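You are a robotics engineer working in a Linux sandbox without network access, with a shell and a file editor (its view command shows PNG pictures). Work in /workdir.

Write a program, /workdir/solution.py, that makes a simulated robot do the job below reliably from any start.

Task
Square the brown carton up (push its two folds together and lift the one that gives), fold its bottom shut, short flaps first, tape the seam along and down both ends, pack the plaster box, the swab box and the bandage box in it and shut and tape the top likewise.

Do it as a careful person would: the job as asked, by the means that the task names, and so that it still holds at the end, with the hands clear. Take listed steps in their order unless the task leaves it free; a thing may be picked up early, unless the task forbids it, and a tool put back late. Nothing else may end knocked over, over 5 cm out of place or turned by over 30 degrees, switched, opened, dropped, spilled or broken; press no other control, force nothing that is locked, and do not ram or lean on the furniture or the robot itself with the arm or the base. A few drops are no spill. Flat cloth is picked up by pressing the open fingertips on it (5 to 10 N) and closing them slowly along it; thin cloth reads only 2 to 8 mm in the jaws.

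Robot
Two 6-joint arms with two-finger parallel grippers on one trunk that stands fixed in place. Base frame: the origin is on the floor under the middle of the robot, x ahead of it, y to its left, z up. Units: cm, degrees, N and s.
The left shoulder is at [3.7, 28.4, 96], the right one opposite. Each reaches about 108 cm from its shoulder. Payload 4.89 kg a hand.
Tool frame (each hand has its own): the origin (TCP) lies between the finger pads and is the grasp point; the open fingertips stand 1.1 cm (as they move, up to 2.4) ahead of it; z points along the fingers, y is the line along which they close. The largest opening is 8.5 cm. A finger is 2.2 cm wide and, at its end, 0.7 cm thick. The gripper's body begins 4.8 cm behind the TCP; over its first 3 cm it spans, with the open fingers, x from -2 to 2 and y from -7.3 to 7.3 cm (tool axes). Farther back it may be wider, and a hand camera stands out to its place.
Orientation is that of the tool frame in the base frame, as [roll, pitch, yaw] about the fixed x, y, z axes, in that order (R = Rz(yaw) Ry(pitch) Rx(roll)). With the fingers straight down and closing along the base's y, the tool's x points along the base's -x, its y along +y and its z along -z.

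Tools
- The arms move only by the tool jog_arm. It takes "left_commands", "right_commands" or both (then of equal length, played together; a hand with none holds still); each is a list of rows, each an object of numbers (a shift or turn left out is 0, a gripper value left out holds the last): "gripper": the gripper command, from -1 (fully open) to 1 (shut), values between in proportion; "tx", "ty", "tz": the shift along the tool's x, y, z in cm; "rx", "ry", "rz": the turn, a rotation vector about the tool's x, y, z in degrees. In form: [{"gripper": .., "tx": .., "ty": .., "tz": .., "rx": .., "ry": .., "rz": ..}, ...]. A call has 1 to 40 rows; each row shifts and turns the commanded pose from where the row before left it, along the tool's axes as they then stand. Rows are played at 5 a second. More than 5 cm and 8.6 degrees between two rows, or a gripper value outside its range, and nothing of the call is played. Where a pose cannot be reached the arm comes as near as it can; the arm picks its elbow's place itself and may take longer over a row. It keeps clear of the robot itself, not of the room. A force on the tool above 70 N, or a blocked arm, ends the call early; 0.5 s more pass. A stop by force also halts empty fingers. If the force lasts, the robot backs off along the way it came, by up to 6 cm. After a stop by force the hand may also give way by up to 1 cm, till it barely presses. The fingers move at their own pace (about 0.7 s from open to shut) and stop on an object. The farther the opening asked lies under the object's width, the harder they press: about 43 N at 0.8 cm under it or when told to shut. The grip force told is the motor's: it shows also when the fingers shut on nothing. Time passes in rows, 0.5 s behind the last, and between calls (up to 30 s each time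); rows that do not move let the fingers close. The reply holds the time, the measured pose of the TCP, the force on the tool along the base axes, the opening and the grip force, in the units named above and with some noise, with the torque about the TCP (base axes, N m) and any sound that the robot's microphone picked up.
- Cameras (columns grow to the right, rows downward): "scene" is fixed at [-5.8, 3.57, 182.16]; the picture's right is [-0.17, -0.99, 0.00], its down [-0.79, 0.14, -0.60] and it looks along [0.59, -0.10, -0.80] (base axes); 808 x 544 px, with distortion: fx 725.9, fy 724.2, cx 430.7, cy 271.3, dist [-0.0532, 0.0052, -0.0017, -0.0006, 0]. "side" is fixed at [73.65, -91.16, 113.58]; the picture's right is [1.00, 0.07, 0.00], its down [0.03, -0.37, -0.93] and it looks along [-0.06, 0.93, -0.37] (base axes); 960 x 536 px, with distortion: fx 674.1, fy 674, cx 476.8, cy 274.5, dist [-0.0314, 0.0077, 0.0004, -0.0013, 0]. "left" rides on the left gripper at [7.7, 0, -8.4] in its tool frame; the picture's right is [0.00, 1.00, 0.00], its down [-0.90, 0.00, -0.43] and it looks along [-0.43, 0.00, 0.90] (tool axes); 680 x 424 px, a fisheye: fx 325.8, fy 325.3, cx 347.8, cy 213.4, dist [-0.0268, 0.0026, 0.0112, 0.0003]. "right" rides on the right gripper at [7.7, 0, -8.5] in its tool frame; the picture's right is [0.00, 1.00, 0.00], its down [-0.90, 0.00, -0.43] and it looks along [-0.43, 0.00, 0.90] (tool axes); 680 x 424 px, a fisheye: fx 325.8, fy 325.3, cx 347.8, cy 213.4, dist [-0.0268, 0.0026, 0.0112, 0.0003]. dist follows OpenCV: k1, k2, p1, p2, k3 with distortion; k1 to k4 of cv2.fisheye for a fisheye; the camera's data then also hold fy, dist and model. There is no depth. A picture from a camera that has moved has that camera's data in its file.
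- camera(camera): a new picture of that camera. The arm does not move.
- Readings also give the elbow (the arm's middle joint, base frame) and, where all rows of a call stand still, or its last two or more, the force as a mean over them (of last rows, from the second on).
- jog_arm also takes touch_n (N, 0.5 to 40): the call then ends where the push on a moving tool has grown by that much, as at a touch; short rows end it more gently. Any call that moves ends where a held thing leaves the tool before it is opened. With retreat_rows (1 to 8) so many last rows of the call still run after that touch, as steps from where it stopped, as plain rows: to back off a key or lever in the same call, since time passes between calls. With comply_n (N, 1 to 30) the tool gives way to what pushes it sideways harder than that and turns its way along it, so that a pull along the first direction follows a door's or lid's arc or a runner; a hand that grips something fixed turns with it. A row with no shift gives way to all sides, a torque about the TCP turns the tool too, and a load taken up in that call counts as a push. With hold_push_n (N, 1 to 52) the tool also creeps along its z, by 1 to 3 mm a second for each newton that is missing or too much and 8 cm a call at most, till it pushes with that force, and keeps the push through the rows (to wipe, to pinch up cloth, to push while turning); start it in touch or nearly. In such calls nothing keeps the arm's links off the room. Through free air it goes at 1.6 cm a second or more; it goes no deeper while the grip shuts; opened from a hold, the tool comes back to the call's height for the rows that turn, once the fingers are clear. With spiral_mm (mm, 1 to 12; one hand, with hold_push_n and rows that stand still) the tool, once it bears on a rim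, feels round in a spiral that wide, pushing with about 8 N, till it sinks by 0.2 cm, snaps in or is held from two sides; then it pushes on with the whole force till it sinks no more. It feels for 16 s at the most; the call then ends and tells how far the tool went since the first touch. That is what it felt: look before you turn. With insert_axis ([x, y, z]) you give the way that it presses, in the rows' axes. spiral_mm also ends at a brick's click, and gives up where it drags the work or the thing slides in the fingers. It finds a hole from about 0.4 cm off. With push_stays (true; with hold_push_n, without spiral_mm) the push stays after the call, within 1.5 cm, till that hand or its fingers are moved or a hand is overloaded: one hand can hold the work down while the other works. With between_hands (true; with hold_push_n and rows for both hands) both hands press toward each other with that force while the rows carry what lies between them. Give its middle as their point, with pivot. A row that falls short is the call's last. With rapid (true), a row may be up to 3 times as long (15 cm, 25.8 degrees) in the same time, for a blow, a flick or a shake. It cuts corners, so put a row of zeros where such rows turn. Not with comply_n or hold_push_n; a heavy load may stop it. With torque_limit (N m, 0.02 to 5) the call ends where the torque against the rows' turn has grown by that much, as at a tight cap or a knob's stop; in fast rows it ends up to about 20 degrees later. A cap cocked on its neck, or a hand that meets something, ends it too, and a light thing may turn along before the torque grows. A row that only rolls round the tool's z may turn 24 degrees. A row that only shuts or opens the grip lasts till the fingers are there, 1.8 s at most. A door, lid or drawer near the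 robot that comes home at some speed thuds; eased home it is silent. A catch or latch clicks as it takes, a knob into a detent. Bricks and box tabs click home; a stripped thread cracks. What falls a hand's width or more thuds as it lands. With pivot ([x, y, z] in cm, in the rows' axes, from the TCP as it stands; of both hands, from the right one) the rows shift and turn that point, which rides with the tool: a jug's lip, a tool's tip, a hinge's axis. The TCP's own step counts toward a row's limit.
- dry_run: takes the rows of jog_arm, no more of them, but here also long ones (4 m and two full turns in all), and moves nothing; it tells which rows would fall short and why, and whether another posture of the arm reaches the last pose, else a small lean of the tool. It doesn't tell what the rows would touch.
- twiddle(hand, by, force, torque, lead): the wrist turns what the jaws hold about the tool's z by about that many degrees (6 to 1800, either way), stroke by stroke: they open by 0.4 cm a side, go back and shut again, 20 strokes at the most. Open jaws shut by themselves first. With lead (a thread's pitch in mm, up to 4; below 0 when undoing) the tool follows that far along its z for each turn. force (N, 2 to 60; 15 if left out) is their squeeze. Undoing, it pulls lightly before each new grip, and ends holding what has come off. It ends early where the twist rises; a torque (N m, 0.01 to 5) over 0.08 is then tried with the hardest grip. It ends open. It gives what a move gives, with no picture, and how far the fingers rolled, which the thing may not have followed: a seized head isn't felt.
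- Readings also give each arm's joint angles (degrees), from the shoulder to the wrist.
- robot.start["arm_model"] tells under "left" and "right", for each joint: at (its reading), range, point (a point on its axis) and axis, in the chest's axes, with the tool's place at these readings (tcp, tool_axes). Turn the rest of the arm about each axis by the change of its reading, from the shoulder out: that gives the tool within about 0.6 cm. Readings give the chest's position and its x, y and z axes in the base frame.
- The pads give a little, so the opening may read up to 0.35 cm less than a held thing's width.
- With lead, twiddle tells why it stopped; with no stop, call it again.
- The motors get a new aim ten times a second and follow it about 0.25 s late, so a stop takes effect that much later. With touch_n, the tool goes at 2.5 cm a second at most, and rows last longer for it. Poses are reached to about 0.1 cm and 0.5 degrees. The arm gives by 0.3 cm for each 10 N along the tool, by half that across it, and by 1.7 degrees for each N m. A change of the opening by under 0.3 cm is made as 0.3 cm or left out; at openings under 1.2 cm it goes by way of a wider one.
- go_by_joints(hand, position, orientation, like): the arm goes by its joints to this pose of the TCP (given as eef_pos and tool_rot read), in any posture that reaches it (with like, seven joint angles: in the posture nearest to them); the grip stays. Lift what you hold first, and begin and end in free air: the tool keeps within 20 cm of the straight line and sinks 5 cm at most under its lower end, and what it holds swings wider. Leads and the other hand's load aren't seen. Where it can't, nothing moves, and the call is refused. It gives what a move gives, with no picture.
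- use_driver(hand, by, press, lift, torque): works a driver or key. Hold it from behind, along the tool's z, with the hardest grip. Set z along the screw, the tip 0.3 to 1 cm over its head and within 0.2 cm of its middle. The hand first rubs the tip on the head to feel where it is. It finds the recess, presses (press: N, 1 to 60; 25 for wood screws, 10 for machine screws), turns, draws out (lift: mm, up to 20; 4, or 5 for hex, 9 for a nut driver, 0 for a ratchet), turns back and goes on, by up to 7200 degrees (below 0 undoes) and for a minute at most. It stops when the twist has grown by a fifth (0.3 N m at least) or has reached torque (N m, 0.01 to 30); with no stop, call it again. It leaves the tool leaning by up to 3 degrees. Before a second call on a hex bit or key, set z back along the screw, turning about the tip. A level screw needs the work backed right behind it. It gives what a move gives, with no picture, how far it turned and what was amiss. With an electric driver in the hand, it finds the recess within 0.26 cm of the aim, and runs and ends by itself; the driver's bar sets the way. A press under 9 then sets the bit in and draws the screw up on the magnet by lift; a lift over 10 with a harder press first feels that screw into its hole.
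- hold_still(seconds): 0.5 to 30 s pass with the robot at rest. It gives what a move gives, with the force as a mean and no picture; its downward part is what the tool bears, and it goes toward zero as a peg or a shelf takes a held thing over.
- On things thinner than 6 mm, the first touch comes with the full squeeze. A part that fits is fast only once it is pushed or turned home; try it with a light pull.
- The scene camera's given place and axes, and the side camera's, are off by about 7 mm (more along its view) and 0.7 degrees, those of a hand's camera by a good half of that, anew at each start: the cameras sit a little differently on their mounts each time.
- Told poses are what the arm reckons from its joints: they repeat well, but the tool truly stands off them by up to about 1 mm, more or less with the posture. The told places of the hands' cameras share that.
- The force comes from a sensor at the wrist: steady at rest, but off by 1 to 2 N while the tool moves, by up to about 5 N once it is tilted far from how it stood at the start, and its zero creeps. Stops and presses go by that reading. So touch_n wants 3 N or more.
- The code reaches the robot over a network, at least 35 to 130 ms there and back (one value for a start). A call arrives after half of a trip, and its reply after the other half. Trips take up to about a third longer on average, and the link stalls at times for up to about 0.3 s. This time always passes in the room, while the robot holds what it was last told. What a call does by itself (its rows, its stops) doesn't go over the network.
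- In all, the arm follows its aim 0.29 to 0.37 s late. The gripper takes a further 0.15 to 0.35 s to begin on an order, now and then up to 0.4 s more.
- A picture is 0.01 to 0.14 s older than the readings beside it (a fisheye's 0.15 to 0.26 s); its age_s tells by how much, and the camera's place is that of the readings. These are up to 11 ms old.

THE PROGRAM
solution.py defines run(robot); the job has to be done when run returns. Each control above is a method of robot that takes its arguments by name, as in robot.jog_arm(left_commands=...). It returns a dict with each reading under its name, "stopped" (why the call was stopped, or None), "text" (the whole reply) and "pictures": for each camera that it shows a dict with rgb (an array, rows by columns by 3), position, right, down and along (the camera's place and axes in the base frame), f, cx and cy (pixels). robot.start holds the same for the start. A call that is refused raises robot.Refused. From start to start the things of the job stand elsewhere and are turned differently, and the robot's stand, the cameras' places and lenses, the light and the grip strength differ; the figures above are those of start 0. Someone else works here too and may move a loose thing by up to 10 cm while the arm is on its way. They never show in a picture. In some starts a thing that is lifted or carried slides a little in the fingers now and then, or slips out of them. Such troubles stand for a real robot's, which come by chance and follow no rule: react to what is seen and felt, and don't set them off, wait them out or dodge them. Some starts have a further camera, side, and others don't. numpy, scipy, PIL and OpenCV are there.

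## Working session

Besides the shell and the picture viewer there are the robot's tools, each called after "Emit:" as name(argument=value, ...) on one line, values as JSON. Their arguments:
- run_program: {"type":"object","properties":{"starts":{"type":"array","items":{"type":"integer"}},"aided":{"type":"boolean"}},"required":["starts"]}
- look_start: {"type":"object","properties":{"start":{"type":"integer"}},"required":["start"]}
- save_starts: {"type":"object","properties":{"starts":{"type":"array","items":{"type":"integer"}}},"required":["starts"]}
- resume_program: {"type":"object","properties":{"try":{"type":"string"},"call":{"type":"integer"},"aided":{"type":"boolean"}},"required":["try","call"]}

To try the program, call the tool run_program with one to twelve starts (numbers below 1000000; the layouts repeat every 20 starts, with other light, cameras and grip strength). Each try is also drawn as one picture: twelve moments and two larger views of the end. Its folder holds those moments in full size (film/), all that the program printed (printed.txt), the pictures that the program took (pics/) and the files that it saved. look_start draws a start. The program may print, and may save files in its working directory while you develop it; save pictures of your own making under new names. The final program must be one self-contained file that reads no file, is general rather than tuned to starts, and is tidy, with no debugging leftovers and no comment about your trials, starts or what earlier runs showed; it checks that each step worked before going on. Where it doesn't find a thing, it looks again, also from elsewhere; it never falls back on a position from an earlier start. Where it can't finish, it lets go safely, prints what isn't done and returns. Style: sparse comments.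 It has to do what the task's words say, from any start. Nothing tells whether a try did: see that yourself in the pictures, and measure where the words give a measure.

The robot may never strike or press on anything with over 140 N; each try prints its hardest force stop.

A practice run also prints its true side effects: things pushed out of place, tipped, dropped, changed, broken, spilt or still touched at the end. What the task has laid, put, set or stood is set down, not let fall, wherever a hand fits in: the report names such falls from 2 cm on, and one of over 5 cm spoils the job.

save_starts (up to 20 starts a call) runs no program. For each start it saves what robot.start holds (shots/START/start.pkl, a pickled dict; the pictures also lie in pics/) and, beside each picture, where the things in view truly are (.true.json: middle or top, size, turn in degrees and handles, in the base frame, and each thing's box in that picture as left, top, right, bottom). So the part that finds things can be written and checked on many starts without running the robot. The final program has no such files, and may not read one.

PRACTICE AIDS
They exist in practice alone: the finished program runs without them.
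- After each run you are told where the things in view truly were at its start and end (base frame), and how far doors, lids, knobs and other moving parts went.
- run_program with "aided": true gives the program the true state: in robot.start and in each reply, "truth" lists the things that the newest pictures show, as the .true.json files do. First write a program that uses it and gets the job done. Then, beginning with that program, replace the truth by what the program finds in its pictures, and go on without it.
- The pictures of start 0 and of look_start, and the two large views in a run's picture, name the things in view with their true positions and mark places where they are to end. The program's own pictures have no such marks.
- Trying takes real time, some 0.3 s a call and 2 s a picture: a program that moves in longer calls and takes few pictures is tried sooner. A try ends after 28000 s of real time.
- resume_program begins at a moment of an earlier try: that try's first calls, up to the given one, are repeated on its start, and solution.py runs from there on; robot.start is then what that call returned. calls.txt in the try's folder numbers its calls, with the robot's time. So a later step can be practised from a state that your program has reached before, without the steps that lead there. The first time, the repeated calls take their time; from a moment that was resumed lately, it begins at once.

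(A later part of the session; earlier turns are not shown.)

```bash
cd /workdir; sed -n 1,200p src/eyes.py
```

```text
# ---------------------------------------------------------------- pictures

class View:
    """A picture with its camera; `tone` holds the log of its brightness, red over green and green over blue."""

    def __init__(self, picture, offset=(0, 0, 0)):
        self.axes = np.array([picture[k] for k in ('right', 'down', 'along')], np.float32)
        self.place = np.float32(picture['position'] + np.dot(offset, self.axes))
        self.focal = np.float32([picture['f'], picture.get('fy', picture['f'])])
        self.centre = np.float32([picture['cx'], picture['cy']])
        self.dist = np.float32([*picture.get('dist', ()), 0, 0, 0, 0, 0])
        self.fisheye = picture.get('model') == 'fisheye'
        rgb = cv2.GaussianBlur(np.float32(picture['rgb']), (0, 0), 0.7)
        r, g, b = np.log(rgb + 6).transpose(2, 0, 1)
        self.tone = np.dstack([(r + g + b) / 3, r - g, g - b])
        self.hidden = rgb.max(2) < 4

    def pixels(self, points):
        x, y, z = np.moveaxis((np.float32(points) - self.place) @ self.axes.T, -1, 0)
        k, r = self.dist, np.hypot(x, y) + 1e-6
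        if self.fisheye:
            t = np.arctan2(r, z)
            scale = t * (1 + t * t * (k[0] + t * t * (k[1] + t * t * (k[2] + t * t * k[3])))) / r
        else:
            t = np.minimum(r / np.maximum(z, 1e-3), 1.5)
            scale = t * (1 + t * t * (k[0] + t * t * k[1])) / r
        return x * scale * self.focal[0] + self.centre[0], y * scale * self.focal[1] + self.centre[1]

    def rays(self, columns, rows):
        points = np.float64(np.dstack([np.ravel(columns), np.ravel(rows)]))
        K = np.array([[self.focal[0], 0, self.centre[0]], [0, self.focal[1], self.centre[1]], [0, 0, 1]])
        undo = cv2.fisheye.undistortPoints if self.fisheye else cv2.undistortPoints
        d = np.column_stack([undo(points, K, np.float64(self.dist[:4])).reshape(-1, 2), np.ones(points.shape[1])]) @ self.axes
        return d / norm(d, axis=1, keepdims=True)

    def hide(self, centres, radii):
        """Leaves out what lies behind these balls."""
        height, width = self.hidden.shape
        columns, rows = np.meshgrid(np.arange(2, width, 4), np.arange(2, height, 4))
        away = centres - self.place
        near = norm(away, axis=1) > radii + 0.5
        hit = self.rays(columns, rows) @ away[near].T > np.sqrt((away[near] ** 2).sum(1) - radii[near] ** 2)
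        self.hidden |= cv2.resize(np.uint8(hit.any(1)).reshape(rows.shape), (width, height)) > 0

    def layer(self, image, blur=0):
        image = np.float32(image).reshape(*self.hidden.shape, -1)
        if blur > 0.5:
            image = cv2.GaussianBlur(image, (0, 0), blur).reshape(image.shape)
        return np.where(self.hidden[..., None], np.float32('nan'), image)

    def read(self, layer, points):
        columns, rows = (a.reshape(len(points), -1) for a in self.pixels(points))
        values = cv2.remap(layer, columns, rows, cv2.INTER_LINEAR, borderValue=(np.nan,) * 4)
        return values.reshape(*points.shape[:-1], -1)


def edges(lines, piece):
    """Cuts lines (start, end, the normals of their two faces) into pieces of the same form."""
    pieces = []
    for a, b, *faces in np.array(lines, float):
        n = max(1, round(norm(b - a) / piece))
        pieces += [(a + (b - a) * i / n, a + (b - a) * (i + 1) / n, *faces) for i in range(n)]
    return np.float32(pieces)


def cuboid(size, piece, T=np.eye(4)):
    """The edges of a block that stands on the origin of T."""
    axes, half = T[:3, :3].T, np.asarray(size) / 2
    lines = []
    for k, s, t in itertools.product(range(3), (-1, 1), (-1, 1)):
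        i, j = (k + 1) % 3, (k + 2) % 3
        middle = T[:3, 3] + half[2] * axes[2] + s * half[i] * axes[i] + t * half[j] * axes[j]
        lines.append((middle - half[k] * axes[k], middle + half[k] * axes[k], s * axes[i], t * axes[j]))
    return edges(lines, piece)


def outline(corners, piece):
    """The edges of a level shape whose corners run anticlockwise."""
    return edges([(corners[k - 1], corners[k], Z, Z) for k in range(len(corners))], piece)


def strip(u0, u1, v0, v1, z0, z1, piece):
    return outline([(u0, v0, z0), (u1, v0, z1), (u1, v1, z1), (u0, v1, z0)], piece)


def contrast(view, layer, model, poses, reach, signed):
    """For each pose of a model, how well its edges show, summed, and how many of them could show."""
    R, at = np.float32(poses[:, :3, :3].transpose(0, 2, 1)), np.float32(poses[:, None, :3, 3])
    along = (model[:, 1] - model[:, 0]) @ R
    middle = (model[:, 1] + model[:, 0]) / 2 @ R + at
    ray = middle - view.place
    distance = norm(ray, axis=-1, keepdims=True)
    facing = np.minimum((model[:, 2] @ R * ray).sum(-1), (model[:, 3] @ R * ray).sum(-1)) < -0.05 * distance[..., 0]
    across = np.cross(along, ray)
    across *= np.maximum(reach, 1.2 * distance / view.focal[0]) / (norm(across, axis=-1, keepdims=True) + 1e-6)
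    points = middle[:, :, None] + along[:, :, None] * np.float32([[-0.33], [0], [0.33]])
    step = view.read(layer, points + across[:, :, None]) - view.read(layer, points - across[:, :, None])
    step = np.maximum(step.mean((2, 3)), 0) if signed else norm(step.mean(2), axis=-1)
    seen = facing & np.isfinite(step)
    return np.where(seen, step / (step + 0.15), 0).sum(1), seen.sum(1)


def search(score, guess, span, step, fine, motion=None, keep=6):
    """The pose near a guess with the best score, from grids that grow finer; score(poses, step) rates them."""
    def poses(places):
        if motion:
            return motion(places)
        D = np.tile(np.eye(4), (len(places), 1, 1))
        D[:, :2, 3] = places[:, :2]
        D[:, :3, :3] = Rotation.from_euler('z', places[:, 2], degrees=True).as_matrix()
        return guess @ D

    def rate(places):
        return np.concatenate([score(poses(places[i:i + 4000]), step[0]) for i in range(0, len(places), 4000)])

    step = np.array(step, float)
    places = np.array(list(itertools.product(*[np.arange(-round(a / b), round(a / b) + 1) * b for a, b in zip(span, step)])))
    around = np.array(list(itertools.product((-2, -1, 0, 1, 2), repeat=len(step))))
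    while True:
        scores, best = rate(places), []
        while len(best) < keep and scores.max() > -np.inf:
            best.append((scores.max(), places[scores.argmax()]))
            scores[np.abs((places - best[-1][1]) / step).max(1) < 2.5] = -np.inf
        if step[0] <= fine:
            return poses(best[0][1][None])[0], best[0][0]
        step, keep = step / 2, max(1, keep // 2)
        places = np.concatenate([place + around * step for _, place in best[:keep * 2]])


def fit(views, model, guess, span, step, image=lambda view: view.tone * (1, 2, 2), fine=0.07, signed=False, **how):
    """Finds a model of edges in the views; gives its pose and how well it shows, from 0 to 1.

    With `signed` the model is an outline, and the image has to be higher inside it.
    """
    images, layers = [image(view) for view in views], {}

    def score(poses, reach):
        if reach not in layers:
            layers[reach] = [v.layer(i, 0.25 * reach * v.focal[0] / norm(guess[:3, 3] - v.place)) for v, i in zip(views, images)]
        shown, seen = np.sum([contrast(v, l, model, poses, 0.6 * reach, signed) for v, l in zip(views, layers[reach])], 0)
        return shown / np.maximum(seen, 0.3 * len(model) * len(views))

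    return search(score, guess, span, step, fine, **how)


def camera_offset(picture, T, gap):
    """How far a hand's camera sits from where it is told to be, from where the finger pads show."""
    view = View(picture)
    lines = []
    for s in (-1, 1):
        corners = [(-1.1, 0, -3), (-1.1, 0, 0), (1.1, 0, 0), (1.1, 0.7, 0), (1.1, 0.7, -1), (1.1, 0, 0), (1.1, 0, -3.4)]
        corners = [(x + 0.1, s * (gap / 2 + y), tip(gap) - 0.1 + z) for x, y, z in corners]
        lines += [(corners[i], corners[i + 1], X, X) for i in (0, 1, 2, 3, 5)]
    found, score = fit([view], edges(lines, 0.55), T, (1.2,) * 3, (0.15,) * 3, lambda v: v.tone[..., 0] / 2, 0.015,
                       motion=lambda places: np.array([shift(p) for p in places]) @ T)
    return view.axes @ (T - found)[:3, 3], score


COLOURS = {'plaster box': lambda a, b: (a < -0.1) & (b < -0.3),
           'swab box': lambda a, b: (a < -0.22) & (b > -0.12),
           'bandage box': lambda a, b: (a > 0.2) & (b < -0.17),
           'red': lambda a, b: (a > 0.55) & (b > -0.17) & (b < 0.3),
           'orange': lambda a, b: (a > 0.2) & (b > 0.36)}
TABLE, LEAFLET = 72, spin(X, -29)
ROLLER = shift(14.2, -5.05, 2.9)
LONG, SHORT, DEEP, FLAP, BOARD = 22.0, 15.0, 9.6, 7.5, 0.35

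# The carton's bulk, how far the middle of that lies from the middle of its walls, and how high the latter is.
STANCES = {'flat': ((37, 24.6, 1.3), (7.5, 0), 0.6),
           'tube': ((22.7, 24.6, 15.7), (0, 0), 7.85),
           'standing': ((22.7, 15.7, 24.6), (0, 0), 12.3),
           'capped': ((22.7, 15.7, 17.45), (0, 0), 12.3),
           'lying': ((22.7, 17.45, 15.7), (0, -3.575), 7.85),
           'open': ((22.7, 15.7, 17.45), (0, 0), 5.15),
           'splayed': ((22.7, 22, 17.45), (0, 0), 5.15),
           'shut': ((22.7, 15.7, 10.3), (0, 0), 5.15)}
BOXES = {'plaster box': (9.5, 5.5, 3.2), 'swab box': (8.5, 5.5, 3.8), 'bandage box': (8.0, 5.2, 3.6)}


def coloured(view, name):
    return COLOURS[name](view.tone[..., 1], view.tone[..., 2]) & ~view.hidden & (view.tone[..., 0] > 3.2)


def patches(view, name, height):
    """The patches of a colour as they would lie at this height: area, middle and the hull's mask."""
    mask = cv2.morphologyEx(np.uint8(coloured(view, name)), cv2.MORPH_OPEN, np.ones((2, 2), np.uint8))
    count, labels = cv2.connectedComponents(cv2.dilate(mask, np.ones((9, 9), np.uint8)))
    found = []
    for k in range(1, count):
        rows, columns = np.nonzero((labels == k) & (mask > 0))
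        hull = cv2.convexHull(np.column_stack([columns, rows]))[:, 0]
        rays = view.rays(*hull.T)
        if len(rows) > 40 and rays[:, 2].max() < -0.2:
            points = view.place + rays * (height - view.place[2]) / rays[:, 2:]
            found.append((cv2.contourArea(np.float32(points[:, :2])), (points.max(0) + points.min(0)) / 2,
                          cv2.fillConvexPoly(np.zeros_like(mask), hull, 1)))
    return found
```

```bash
cd /workdir; sed -n 200,370p src/eyes.py; cat src/dev.py src/t1.py; cat dev/log.sh; cat mk.sh
```

```text
def find_box(views, name, height, allowed):
    """A small box that stands at this height: the pose of its foot, its size as it lies, and how well it shows."""
    seen = [(view, middle, mask) for view in views for area, middle, mask in patches(view, name, height + 2)
            if 12 < area < 160 and allowed(middle)]
    best, tried = (None, None, 0), []
    for _, middle, _ in seen:
        if any(norm(middle - other) < 3 for other in tried):
            continue
        tried.append(middle)
        masks = {view: mask for view, other, mask in seen if norm(middle - other) < 5}
        for order, cost in (((0, 1, 2), 0), ((0, 2, 1), 0.02), ((1, 2, 0), 0.04)):
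            size = np.array(BOXES[name])[list(order)]
            T, _ = fit(list(masks), cuboid(size, 1.5), flat(*middle[:2], height, 0), (2.4, 2.4, 90), (0.6, 0.6, 10),
                       lambda view: 0.2 * cv2.GaussianBlur(np.float32(masks[view]), (0, 0), 1), 0.3)
            T, score = fit(list(masks), cuboid(size, 1.5), T, (0.75, 0.75, 6), (0.15, 0.15, 2), fine=0.08, keep=2)
            if score - cost > best[2]:
                best = T, size, score - cost
    return best


def find_leaflet(views, height):
    """The middle of the foot of the leaflet, which stands along the back of the table."""
    inner = apply(LEAFLET, [(u, 0, w) for u in np.linspace(-19.5, 19.5, 9) for w in np.linspace(1.5, 28.5, 5)])
    outer = np.vstack([apply(LEAFLET, [(u, 0, w) for u in (-24, 24) for w in np.linspace(2, 28, 5)]),
                       [(u, -3, 0) for u in np.linspace(-20, 20, 8)]])
    layers = []
    for view in views:
        light, a, b = np.moveaxis(view.tone - np.median(view.tone[~view.hidden], axis=0), -1, 0)
        layers.append(view.layer(np.clip(-b / 0.1 - 0.3, 0, 1) * (np.abs(a + 0.07) < 0.15) * (light > -0.4), 3))

    def score(poses, _):
        points = np.vstack([inner, outer]) @ poses[:, :3, :3].transpose(0, 2, 1) + poses[:, None, :3, 3]
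        white = sum(np.nan_to_num(view.read(layer, points)[..., 0]) for view, layer in zip(views, layers))
        return white[:, :len(inner)].mean(1) - white[:, len(inner):].mean(1)

    L, _ = search(score, flat(70, 0, height, 0) @ spin(Z, -90), (66, 48, 100), (6, 6, 10), 1.5, keep=12)
    return settle_leaflet(views, L, 3)


def settle_leaflet(views, L, span):
    corners = apply(LEAFLET, [(-21, 0, 0), (21, 0, 0), (21, 0, 30.2), (-21, 0, 30.2)])
    sheet = edges([(corners[k - 1], corners[k], -LEAFLET[:3, 1], -LEAFLET[:3, 1]) for k in range(4)], 3)
    return fit(views, sheet, L, (span, span, 2 * span, span), (1, 1, 2, 1), fine=0.13, keep=2,
               motion=lambda places: np.array([L @ flat(x, y, z, yaw) for x, y, yaw, z in places]))


def find_flat(views, guess, span, turn):
    """The middle of the lower long wall of the flat carton, from its outline, its slots and its creases."""
    def dark(view):
        return -view.tone[..., 0]

    slots = [strip(3.7, 4.3, v - 3.6, v + 3.6, 1.3, 1.3, 1.5) for v in (-8.6, 8.6)]
    creases = [strip(*u, v - 0.3, v + 0.3, *z, 4) for v in (-4.85, 4.85) for u, z in (((-10, 3), (0.7, 1.2)), ((5, 25), (1.3, 1.3)))]
    shape = np.vstack([strip(-10.9, 25.9, -12.4, 12.4, 0.5, 0.9, 3), *slots])
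    F, _ = fit(views, shape, guess, (span, span, turn), (1, 1, 3), lambda v: v.tone @ np.float32([-1, 0, 3]), 0.5, True, keep=24)
    F, _ = fit(views, np.vstack([shape, *creases]), F, (0.8, 0.8, 2), (0.2, 0.2, 0.7), dark, 0.05, True, keep=2)
    return F, max(fit([view], np.vstack(slots), F, (0.4, 0.4, 0), (0.2, 0.2, 1), dark, 0.2, True)[1] for view in views)


def flat_has_moved(views, F):
    """Whether the outline of the flat carton, seen from close by, lies away from F."""
    T, _ = fit(views, strip(-11.1, 26, -12.3, 12.3, 0.5, 1, 2), F, (11, 11, 12), (1, 1, 3),
               lambda v: v.tone @ np.float32([-1, 0, 3]), 0.25, True, keep=16)
    D = inv(F) @ T
    return abs(D[0, 3]) > 1.3 or abs(D[1, 3]) > 2.3 or abs(yaw_of(D)) > 4


def find_edge(views, L):
    """How far the table's front edge, with its yellow band, lies before the leaflet."""
    E, _ = fit(views, strip(-40, 40, -0.5, 0.5, -0.5, -0.5, 4), L @ shift(0, -30, 0), (0, 8, 2), (0.4, 0.4, 1),
               lambda view: 2 * view.tone[..., 2], 0.2, True)
    return -(inv(L) @ E)[1, 3]


def on_roll(radius, angles, z, axis=(3.35, 0.95)):
    return [(axis[0] + radius * cos(a), axis[1] + radius * sin(a), z) for a in angles]


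def share(views, name, points):
    """How many of the points that are in view have this colour."""
    values = np.concatenate([view.read(view.layer(coloured(view, name)), np.array(points))[:, 0] for view in views])
    seen = np.isfinite(values)
    return values[seen].sum() / max(seen.sum(), len(points) / 2)


def find_gun(views, height, allowed):
    """The tape gun, lying on its side plate, and how well the colours of its handle, hub and roll fit."""
    def model(piece):
        return np.vstack([cuboid((12.6, 2.2, 2.9), piece, shift(-8.8, -1.71, 1.4)),
                          outline(on_roll(3.7, range(0, 360, 20), 5.7), piece)])

    parts = (('red', [(a, -1.71, 4.3) for a in range(-14, -3)]), ('red', on_roll(2.8, range(0, 360, 30), 5.6)),
             ('orange', on_roll(4.6, range(0, 360, 30), 5.5)))
    seen = [(view, middle) for view in views for area, middle, _ in patches(view, 'red', height + 4)
            if area > 12 and allowed(middle)]
    best, tried = (None, 0), []
    for _, middle in seen:
        if any(norm(middle - other) < 6 for other in tried):
            continue
        tried.append(middle)
        near = list({view: 0 for view, other in seen if norm(middle - other) < 16})
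        G, _ = fit(near, model(2), flat(*middle[:2], height, 0), (12, 12, 180), (1.5, 1.5, 8),
                   lambda view: 0.2 * np.float32(coloured(view, 'red')), 0.4)
        G, _ = fit(near, model(1.3), G, (0.6, 0.6, 3), (0.2, 0.2, 1), lambda v: v.tone[..., 1] - v.tone[..., 2] / 2, keep=2)
        best = max(best, (G, min(share(near, colour, apply(G, points)) for colour, points in parts)), key=lambda f: f[1])
    return best


def find_held_gun(view, G):
    """The gun as it has slid and dipped in the fingers, from the tape's edges on its roll and on its roller."""
    rims = [on_roll(5.3, range(220, 330, 15), 0.6), on_roll(5.3, range(325, 215, -15), 5.4),
            on_roll(1.25, range(210, 340, 20), 0.6, ROLLER[:2, 3]), on_roll(1.25, range(330, 200, -20), 5.4, ROLLER[:2, 3])]
    model = edges([(a, b, -Y, -Y) for rim in rims for a, b in zip(rim, rim[1:])], 2)
    return fit([view], model, G, (1.5, 16), (0.25, 1.5), lambda v: v.tone[..., 1] + v.tone[..., 2], 0.04, True,
               motion=lambda places: np.array([G @ shift(-5, 0, 2.9 + z) @ spin(Y, a) @ shift(5, 0, -2.9) for z, a in places]))


def find_seam(views, C):
    """The pose C of the shut carton's mouth, lined up with the seam or with the tape on it."""
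    model = np.vstack([strip(-10.5, 10.5, -w, w, BOARD, BOARD, 2) for w in (0.15, 2.4)])
    return fit(views, model, C, (2, 7), (0.2, 1), lambda v: v.tone @ np.float32([-2, 1, 1]), 0.05, True,
               motion=lambda places: np.array([C @ flat(0, v, 0, yaw) for v, yaw in places]))[0]


def tape_shows(views, C):
    """How much the tape differs from the card beside it, piece by piece from the left end to the right."""
    pieces = [(-11.35, z, -X) for z in (-3.9, -2.8, -1.6)] + [(u, BOARD, Z) for u in np.linspace(-9.8, 9.8, 9)]
    pieces += [(11.35, z, X) for z in (-1.6, -2.8, -3.9)]
    shows = np.full(len(pieces), np.nan)
    for view in views:
        layer = view.layer(view.tone, 1)
        for k, (u, z, normal) in enumerate(pieces):
            points = apply(C, [[(u, v, z) for v in side] for side in ((-1.4, -0.5, 0.5, 1.4), (-4.4, -3.5, 3.5, 4.4))])
            if unit(view.place - points[0, 0]) @ C[:3, :3] @ normal > 0.2:
                weights = (0, 0.5, 0.5) if normal[2] else (1, 2, 0)
                shows[k] = np.fmax(shows[k], np.subtract(*view.read(layer, points).mean(1)) @ weights)
    return shows


def find_carton(views, stance, guess):
    """The carton near a guess: its pose, the angle between its walls and how well it shows."""
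    size, middle, _ = STANCES[stance]
    if stance == 'flat':
        F, score = find_flat(views, guess, 14, 30)
        return F, 0, score if score > 0.55 else 0
    model = cuboid(size, 3, shift(*middle, 0))
    if stance == 'splayed':
        walls = cuboid(STANCES['shut'][0], 3)
        flaps = [[(-11, s * 7.7, 10), (-11, s * 9.9, 17.1), (11, s * 9.9, 17.1), (11, s * 7.7, 10)] for s in (-1, 1)]
        flaps += [[(s * 11.2, -7.3, 10), (s * 11.2, -7.3, 17.1), (s * 11.2, 7.3, 17.1), (s * 11.2, 7.3, 10)] for s in (-1, 1)]
        model = np.vstack([walls[walls[:, :2, 2].min(1) < 10], edges([(*f[k:k + 2], Z, Z) for f in flaps for k in range(3)], 3)])
    if stance != 'tube':
        T, score = fit(views, model, guess, (11, 11, 24), (1, 1, 3), keep=12)
        return T, 90, score

    def sheared(places):
        D = np.array([guess @ flat(x, y, 0, yaw) for x, y, yaw, _ in places])
        D[:, :3, 2] = D[:, :3, 0] * sin(places[:, 3:] + 15) + Z * cos(places[:, 3:] + 15)
        return D

    T, score = fit(views, model, guess, (4, 4, 9, 48), (1, 1, 3, 4), motion=sheared, keep=12)
    return flat(*T[:3, 3], yaw_of(T)), np.degrees(np.arctan2(T[2, 2], T[:3, 2] @ T[:3, 0])), score


import sys
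np.set_printoptions(precision=2, suppress=True, linewidth=200)
DEV = {'truth': {}}


def note(*a):
    if a[0] == 'plan' and (a[2] > .6 or sys._getframe(3).f_code.co_name == 'choose_place'): return
    with open('log.txt', 'a') as f:
        print(*a, file=f)


def truth(rep):
    t = rep.get('truth') or []
    return {x['name']: x for x in (t.get('things', t) if isinstance(t, dict) else t)}


def state(T):
    return ' '.join(sorted(f"{n[13:].replace(' flap', '').replace(' bottom', 'B').replace(' top', 'T').replace(' wall', 'W')}={t['now']:.0f}"
                           for n, t in T.items() if 'now' in t and abs(t['now']) > 1.5 and n[13:] not in ('back wall', 'left wall')))


def walls(T, yaw):
    names = ('brown carton left wall', 'brown carton right wall')
    if all(n in T for n in names):
        a, b = (np.array(T[n]['centre']) for n in names)
        return flat(*(a + b) / 2, yaw + wrap(np.degrees(np.arctan2(*(b - a)[1::-1])) - yaw, 180))


def probe(what, look=False, cams=()):
    job = DEV['job']; a = job.arms; W = inv(job.places['carton']); R = W[:3, :3]
    note(f"[{what}] t={a.last['time']}", a.last.get('stopped') or '', ' '.join(a.heard[DEV.get('nh', 0):]),
         *[f"| {h[0]} {apply(W, a.pose(h)[:3, 3])} F {np.round(R @ a.force(h), 1)} g {a.gap(h)}" for h in HANDS]); DEV['nh'] = len(a.heard)
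    if 'truth' not in a.robot.start: return
    T = {}
    for c in list(cams) or (['right'] if look else []):
        T.update(truth(job.view(c).reply))
    if T:
        K = walls(T, yaw_of(job.places['carton']))
        note('    STATE', state(T), *(['walls', (W @ K)[:3, 3], round(yaw_of(W @ K), 1)] if K is not None else []))
        if 'red tape gun' in T and 'right' in a.holding:
            G = a.pose('right') @ inv(GRASP) @ shift(0, 0, 2.9)
            note('    gun in hand', apply(inv(G), T['red tape gun']['centre']), T['red tape gun']['tilt'])


def report(name, T, score, stance=None, angle=None):
    S, more = DEV['truth'], ''
    name = 'red tape gun' if name == GUN else name
    if T is None:
        return note('SEE', name, 'none')
    if name == 'carton':
        K = walls(S, yaw_of(T))
        if stance in ('flat', 'tube') and 'brown carton' in S:
            K = flat(*S['brown carton']['centre'], S['brown carton']['yaw'])
        more = f'{stance} {angle:.0f} ' + state(S)
    else:
        K = flat(*S[name]['centre'], S[name]['yaw']) if name in S else None
    error = f'err {(inv(K) @ T)[:2, 3]} {wrap(yaw_of(inv(K) @ T), 180):.1f}' if K is not None else ''
    job = DEV['job']; D = inv(job.table) @ T if hasattr(job, 'table') else T
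    note('SEE', f"#{DEV.get('rec')}", name, f'at {D[:2, 3].round(1)} {yaw_of(D):.0f}', error, score if isinstance(score, list) else round(score, 2), more)


def record(camera, reply, view):
    import pickle
    view.reply = reply
    k = DEV['rec'] = DEV.get('rec', -1) + 1
    T = truth(reply)
    for n in ('red tape gun', 'brown carton', *BOXES):
        if n in T and n in DEV['truth'] and norm(np.subtract(T[n]['centre'], DEV['truth'][n]['centre'])) > 1:
            note('    moved', n, np.subtract(T[n]['centre'], DEV['truth'][n]['centre']), 'tilt', T[n].get('tilt'), 't', reply.get('time'))
    if reply.get('time', 0) > DEV.get('seen', 0) + 1.5:
        DEV['truth'] = {n: t for n, t in DEV['truth'].items() if 'now' not in t}
    DEV['seen'] = reply.get('time', 0)
    DEV['truth'].update(T)
    picture = dict(reply['pictures'][camera]); picture['rgb'] = cv2.imencode('.png', picture['rgb'])[1]
    job = DEV['job']
    pickle.dump({'camera': camera, 'picture': picture, 'place': view.place, 'hidden': np.packbits(view.hidden), 'time': reply.get('time'),
                 'truth': reply.get('truth'), 'poses': {h: job.arms.pose(h) for h in HANDS},
                 'job': {k: v for k, v in vars(job).items() if k != 'arms'}}, open(f'view_{k:03d}.pkl', 'wb'))


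def run(robot):
    job = DEV['job'] = Job(robot)
    try:
        job.work()
        print('done', job.arms.last['time'])
    except Failed as e:
        probe('failed', cams=['scene', 'left', 'right'])
        note('FAILED', e)
        print('FAILED', job.arms.last['time'], job.stance, e)
#!/bin/bash
# dev/log.sh RUN START [from] [to]
f=/workdir/runs/$1_start$2/log.txt
sed -n "/${3:-.}/,/${4:-ZZZZ}/p" $f | sed -E "s/ +/ /g; s/\[ /[/g; s/ \]/]/g; s/'(left|right)': //g; s/np.float64//g; s/'//g; s/, /,/g" | cut -c1-${W:-170}
#!/bin/bash
cd /workdir; cat $(for n in "$@"; do echo src/$n.py; done) > solution.py
```

```bash
cd /workdir; dev/log.sh 042 5 | sed -E 's/stopped in row ([0-9]+).*/stop\1/'; echo; dev/log.sh 042 9 | sed -E 's/stopped in row ([0-9]+).*/stop\1/' | tail -40
```

```text
SEE #3 leaflet at [87.6 -7.1] -44 0.58 
SEE #5 leaflet at [0. 0.] 0 29.8 
SEE #5 red tape gun at [33.2 -10.] 102 err [0.05 -0.24] 0.0 0.96 
SEE #5 plaster box at [-33.9 -23.2] 14 err [0.07 -0.08] 0.0 0.85 
SEE #5 swab box at [-26.3 -9.9] 74 err [0.06 -0.14] 0.0 0.85 
SEE #5 bandage box at [-35.8 -1.9] 5 err [-0.12 0.2] 0.0 0.79 
SEE #7 carton at [-2.2 -13.9] -6 err [0.16 0.01] 0.3 [(flat,0.82)] flat 0 rightW=2
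table 72.01 seen 72.12 [-0.5 -0.2 1.]
plan square the carton 0.59 {(),(-1,15)}
[pushed] t=27.7 | l [-12.64 0.06 2.17] F [-9.3 -0.4 2.3] g 5.04 | r [27.41 0.07 3.] F [11. -0.1 1.1] g 0.0
[raised] t=33.8 | l [-13.09 0.02 2.28] F [-1. 0. -0.7] g 5.04 | r [13.93 0.36 16.69] F [3.1 -0.8 6.7] g 0.0
[peak] t=50.2 | l [-11.17 0.02 13.64] F [0.4 -0.8 0.9] g 5.04 | r [17.42 -0.96 21.14] F [1.8 -0.3 1.6] g 0.0
 moved brown carton [-4.6 5.2 0.] tilt 0 t None
SEE #11 carton at [1.2 -14.6] -7 err [10.6 0.02] -0.0 [(tube,0.45),(flat,0.0)] tube 95 rightW=32
PLACE 0.29 [-5. -20.6] 0
 moved brown carton [-1.6 1.7 0.] tilt 0 t None
SEE #13 carton at [3.4 -15.] -6 err [15.11 -0.2] -0.9 [(standing,0.36),(tube,0.43)] tube 82 rightW=18
SEE #15 carton at [3.5 -15.1] -6 err [15.23 -0.32] -0.9 [(standing,0.39),(tube,0.44)] tube 80 rightW=16
SEE #17 carton at [3.5 -15.1] -6 err [15.23 -0.26] -0.9 [(standing,0.38),(tube,0.44)] tube 80 rightW=16
SEE #19 carton at [1.5 -14.6] -6 err [13.17 -0.04] -0.1 [(standing,0.34),(tube,0.41)] tube 74 rightW=16
[failed] t=210.2 | l [-16.24 -3.59 37.29] F [-0.2 -0.7 0.6] g 8.51 | r [12.01 -8.56 40.48] F [0.8 -0.6 1.2] g 8.51
 STATE rightW=16 walls [-5.9 -0.01 2.44] -0.2
FAILED the carton does not turn over

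[turned 6.8] t=92.2 | l [-16.43 -0.52 12.95] F [-8.5 1.3 1.6] g 5.07 | r [10.06 -6.94 13.04] F [5.9 -0.9 -0.6] g 0.0
 moved brown carton [-9.9 -6.4 12.2] tilt 90 t None
SEE #13 carton at [-7.9 -20.] -1 err [0.02 0.45] -0.6 [(standing,0.61)] standing 90 rightW=89
[short flaps 4.6] t=113.4 | l [-0.13 2.84 17.47] F [-0.2 0.5 4.6] g 8.57 | r [13.58 2.36 29.48] F [0.1 -0.1 -1.9] g 0.0
[front flap] t=125.5 | l [-0.12 2.73 17.45] F [0.7 -1.9 3.3] g 8.57 | r [4.19 -4.3 19.78] F [-3.4 2.8 11.5] g 0.0
[shut] t=139.3 | l [-4.06 -0.06 18.75] F [2.7 -2.1 19.4] g 8.71 | r [6.71 -8.15 24.54] F [-0.2 0.2 -2.4] g 0.0
SEE #15 carton at [-7. -19.9] -2 err [0.29 0.37] -0.4 [(capped,0.55)] capped 90 backB=90 backT=4 frontB=90 leftB=90 rightB=90 rightW=91
SEE #16 red tape gun at [32.4 -3.2] 85 err [0.69 0.1] -0.5 1.0 
plan take the gun -0.16 {(8,),None}
plan take the gun -0.16 {(8,),None}
plan take the gun -0.49 {(8,),None}
SEE #17 red tape gun at [32.4 -3.2] 85 err [0.63 0.14] -0.5 1.0 
SEE #18 red tape gun at [32.5 -3.7] 85 err [0.19 -0.04] -0.5 0.83 
SEE #19 red tape gun at [30.9 -5.] 85 err [-1.28 1.5] -0.5 0.42 
SEE #20 red tape gun at [31.1 -5.1] 85 err [-1.37 1.33] -0.5 1.0 
 moved red tape gun [-2.4 -0.2 0.] tilt 0 t None
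SEE #21 red tape gun at [31.1 -5.9] 85 err [-0.19 -0.14] -1.0 0.93 
[gun] t=197.6 | l [-5.03 -0.31 18.7] F [-0.7 -1.7 19.9] g 8.76 | r [39.02 11.36 7.82] F [-0.3 -0.6 -5.6] g 2.21
 moved red tape gun [-25.1 4.5 32.2] tilt 92 t None
HELD [-0.15 -0. -0.54] [0. 7.12 -0.] 0.67
[gun ready] t=203.5 | l [-5.03 -0.31 18.7] F [-0.7 -1.7 20.3] g 8.76 | r [14.45 0.04 39.19] F [0.3 0.2 -5.8] g 2.21
 STATE backB=90 backT=4 frontB=90 leftB=90 rightB=90 rightW=90 walls [-0.25 -0.27 12.45] 0.6
 gun in hand [-0.29 0.11 -0.2] 92
plan hold the carton from behind 0.37 {((-30,35),-7,30),(-39,)}
[wall 12.18 [11.79 0.19 -4.57]] t=210.8 rip | l [-5.06 -0.31 18.69] F [-2.4 -1.9 20.5] g 8.76 | r [11.2 1.92 31.5] F [8.2 -0.1 -6.] g 2.24
[rolled [9.77 0.15 1.4]] t=216.6 rip rip | l [-5.06 -0.31 18.69] F [-0.9 -1.5 19.6] g 8.76 | r [10. 1.82 37.48] F [-0.5 0.3 5.6] g 2.21
[rolled [6.96 -0.06 1.41]] t=218.4 rip | l [-5.06 -0.31 18.69] F [-0.6 -1.8 19.7] g 8.76 | r [6.83 1.82 37.47] F [0.8 0.5 7.6] g 2.21
[braced] t=226.9 | l [-3.46 7.88 19.22] F [-8.1 -2.2 18.6] g 8.68 | r [6.76 1.78 37.46] F [0.1 -0.1 7.6] g 2.21
[rolled [-10.63 -0.09 1.33]] t=234.7 rip rip rip rip rip | l [-3.45 7.94 19.21] F [-8.8 -1.1 20.] g 8.68 | r [-18.98 1.94 35.44] F [0.6 -0.7 7.3] g 2.21
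[far -12.30 [-11.66 -0.07 -0.45]] t=242.7 rip | l [-3.3 7.89 18.73] F [-3.6 -1.2 18.3] g 8.4 | r [-23.81 1.91 31.19] F [-5.8 -0.2 -4.6] g 2.21
[down [-11.58 -0.18 -5.77]] t=245.3 rip | l [-3.26 7.88 18.66] F [-4.2 -0.9 18.9] g 8.4 | r [-23.79 1.86 25.82] F [-5.4 -0.8 -3.3] g 2.21
[TROUBLE out of reach] t=247.7 | l [-3.26 7.89 18.64] F [-5.1 -0.8 18.7] g 8.4 | r [-29.23 1.89 32.51] F [-1. 0.7 -3.9] g 2.21
 moved red tape gun [-27.5 31.4 -4.1] tilt 87 t None
 moved brown carton [1.9 -0.2 0.] tilt 90 t None
 STATE backB=90 backT=11 frontB=90 leftB=90 rightB=90 rightW=90 walls [0.9 1.05 12.35] 2.4
 gun in hand [-0.25 -0.04 -0.22] 87
[failed] t=249.1 | l [-3.26 7.89 18.64] F [-5. -1. 18.6] g 8.4 | r [-29.27 1.89 32.56] F [-1.2 0.5 -4.6] g 2.21
 STATE backB=90 backT=11 frontB=90 leftB=90 rightB=90 rightW=90 walls [0.9 1.05 12.35] 2.4
 gun in hand [-0.25 0.02 -0.22] 87
FAILED out of reach
```

```bash
cd /workdir; ls runs/042_start5 runs/042_start5/film; sed -n 1,45p runs/042_start5/calls.txt | cut -c1-200
```

```text
runs/042_start5:
calls.txt
film
film.png
log.txt
pics
printed.txt
solution.py
view_000.pkl
view_001.pkl
view_002.pkl
view_003.pkl
view_004.pkl
view_005.pkl
view_006.pkl
view_007.pkl
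view_008.pkl
view_009.pkl
view_010.pkl
view_011.pkl
view_012.pkl
view_013.pkl
view_014.pkl
view_015.pkl
view_016.pkl
view_017.pkl
view_018.pkl
view_019.pkl
view_020.pkl
view_021.pkl
view_022.pkl

runs/042_start5/film:
00_0s.png
01_16s.png
02_28s.png
03_39s.png
04_60s.png
05_84s.png
06_112s.png
07_133s.png
08_156s.png
09_185s.png
10_209s.png
11_215s.png
1 4.6 s jog_arm
2 4.7 s camera
3 4.8 s camera
4 10.8 s jog_arm
5 10.9 s camera
6 11.1 s camera
7 16.0 s jog_arm
8 16.1 s camera
9 16.2 s camera
10 18.3 s jog_arm
11 21.9 s jog_arm
12 23.1 s jog_arm
13 25.0 s jog_arm
14 27.7 s jog_arm
15 33.8 s jog_arm
16 37.6 s jog_arm
17 39.5 s jog_arm
18 42.8 s jog_arm
19 43.9 s jog_arm
20 50.2 s jog_arm
21 53.9 s jog_arm
22 59.7 s jog_arm
23 59.8 s camera
24 60.0 s camera
25 79.2 s jog_arm
26 80.4 s jog_arm
27 81.9 s jog_arm
28 83.2 s jog_arm
29 84.5 s jog_arm
30 85.8 s jog_arm
31 87.1 s jog_arm
32 88.5 s jog_arm
33 89.8 s jog_arm
34 91.1 s jog_arm
35 93.0 s jog_arm
36 101.2 s jog_arm
37 101.3 s camera
38 101.4 s camera
39 111.6 s jog_arm
40 112.8 s jog_arm
41 114.3 s jog_arm
42 115.6 s jog_arm
43 117.0 s jog_arm
44 118.3 s jog_arm
45 119.6 s jog_arm
```

```bash
cd /workdir; for r in 041_start10 041_start6 041_start16 041_start2 042_start13 042_start9 042_start22 042_start5 042_start0 042_start15; do echo == $r; grep -E "raised|peak|tube" runs/$r/log.txt | head -3 | sed -E "s/ +/ /g; s/\[ /[/g; s/ \]/]/g; s/np.float64//g; s/'//g; s/, /,/g" | cut -c1-170; done
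```

```text
== 041_start10
[raised] t=38.0 | l [-13.15 0.08 2.59] F [-2.1 -0.6 -1.3] g 5.04 | r [13.83 0.16 17.04] F [2.6 1.1 6.9] g 0.0
[peak] t=54.5 | l [-11.22 -0.04 13.95] F [-1.5 0.1 2.3] g 5.04 | r [17.34 0.1 21.51] F [0.1 1.5 -1.3] g 0.0
SEE #11 carton at [-7. -14.2] 1 err [0.05 -0.01] 0.5 [(tube,0.54),(flat,0.0)] tube 89 rightW=88
== 041_start6
[raised] t=40.9 | l [-13.13 0.02 1.5] F [0.5 -0.2 -1.1] g 5.04 | r [13.97 0.26 15.92] F [2.6 -1.2 7.1] g 0.0
[peak] t=57.8 | l [-11.14 -0.05 12.92] F [1.2 -0.4 2.2] g 5.04 | r [17.48 -0.94 20.3] F [0.4 0.3 -0.1] g 0.0
SEE #11 carton at [-3.1 -14.5] -8 err [0.49 0.23] 0.2 [(tube,0.55),(flat,0.0)] tube 89 rightW=88
== 041_start16
[raised] t=38.6 | l [-13.23 -0.06 2.] F [-0.4 -1. -1.7] g 5.05 | r [13.9 -0.09 16.36] F [1.9 -0.6 10.3] g 0.0
[peak] t=55.0 | l [-11.21 -0.05 13.39] F [1. 0. 1.1] g 5.05 | r [17.34 -0.1 20.7] F [-0.4 -0.1 -1.1] g 0.0
SEE #11 carton at [-7.1 -14.] -0 err [0.35 -0.06] -0.4 [(tube,0.54),(flat,0.0)] tube 88 rightW=88
== 041_start2
[raised] t=40.2 | l [-13.13 -0.05 1.72] F [-1.8 0.3 1.4] g 5.04 | r [13.88 -0.08 16.16] F [0.8 -0.2 8.4] g 0.0
[peak] t=56.7 | l [-11.11 -0.04 13.09] F [-1. -0.3 2.6] g 5.04 | r [17.35 -0.03 20.59] F [-1.6 -0. -0.5] g 0.0
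SEE #11 carton at [-6.7 -13.6] -0 err [0.48 -0.07] -0.2 [(tube,0.54),(flat,0.0)] tube 90 rightW=88
== 042_start13
[raised] t=32.3 | l [-13.13 -0.01 2.87] F [-1.8 2.1 0.] g 5.05 | r [13.81 0.04 17.29] F [4.2 -0.2 9.9] g 0.0
[peak] t=48.8 | l [-11.16 0.02 14.26] F [-2.1 0.6 3.2] g 5.05 | r [17.31 0.01 21.72] F [0.9 0.6 1.3] g 0.0
SEE #11 carton at [-7.3 -14.6] 2 err [0.3 -0.46] 1.0 [(tube,0.54),(flat,0.0)] tube 89 rightW=88
== 042_start9
[raised] t=37.4 | l [-13.07 0.01 2.13] F [-1.8 -0.5 -1.3] g 5.04 | r [13.82 -0.39 16.42] F [2.3 -1. 4.7] g 0.0
[peak] t=54.3 | l [-11.09 -0.03 13.49] F [-0.4 -0.1 1.4] g 5.04 | r [17.28 -3.15 20.12] F [0.5 0.2 -1.2] g 0.0
SEE #11 carton at [-5.4 -16.5] 10 err [0.29 0.15] -0.0 [(tube,0.54),(flat,0.0)] tube 89 rightW=88
== 042_start22
[raised] t=37.0 | l [-13.13 -0.03 2.03] F [-2.5 -0.9 -1.2] g 5.05 | r [13.96 -0.02 16.38] F [3.2 -2. 9.5] g 0.0
[peak] t=53.7 | l [-11.15 -0.03 13.33] F [-0.7 -1.3 0.6] g 5.05 | r [17.46 -0.07 20.8] F [0.6 0.2 0.3] g 0.0
SEE #11 carton at [-7. -13.3] 1 err [0.02 0.26] 1.2 [(tube,0.52),(flat,0.0)] tube 89 rightW=88
== 042_start5
[raised] t=33.8 | l [-13.09 0.02 2.28] F [-1. 0. -0.7] g 5.04 | r [13.93 0.36 16.69] F [3.1 -0.8 6.7] g 0.0
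[peak] t=50.2 | l [-11.17 0.02 13.64] F [0.4 -0.8 0.9] g 5.04 | r [17.42 -0.96 21.14] F [1.8 -0.3 1.6] g 0.0
SEE #11 carton at [1.2 -14.6] -7 err [10.6 0.02] -0.0 [(tube,0.45),(flat,0.0)] tube 95 rightW=32
== 042_start0
[raised] t=37.4 | l [-13.13 0.01 2.3] F [0. -0.8 -1.5] g 5.04 | r [13.95 0.33 16.66] F [4. -2.2 5.9] g 0.0
[peak] t=54.2 | l [-11.08 0.02 13.64] F [1.2 -0.8 2.3] g 5.04 | r [17.35 -0.93 21.05] F [1.3 -1. -1.4] g 0.0
SEE #11 carton at [-7.1 -14.1] 0 err [0.04 0.13] 0.1 [(tube,0.57),(flat,0.0)] tube 88 rightW=88
== 042_start15
[raised] t=35.8 | l [-13.1 -0. 1.92] F [-1. -0.3 -1.4] g 5.05 | r [13.83 0.06 16.41] F [2. -0.6 6.9] g 0.0
[peak] t=52.0 | l [-11.13 -0.05 13.33] F [-0.2 -0.6 0.9] g 5.05 | r [17.29 -1.98 20.44] F [-0.9 -0.1 -0.8] g 0.0
SEE #11 carton at [-1.1 -16.6] -9 err [0.43 0.04] -0.8 [(tube,0.55),(flat,0.0)] tube 90 rightW=88
```

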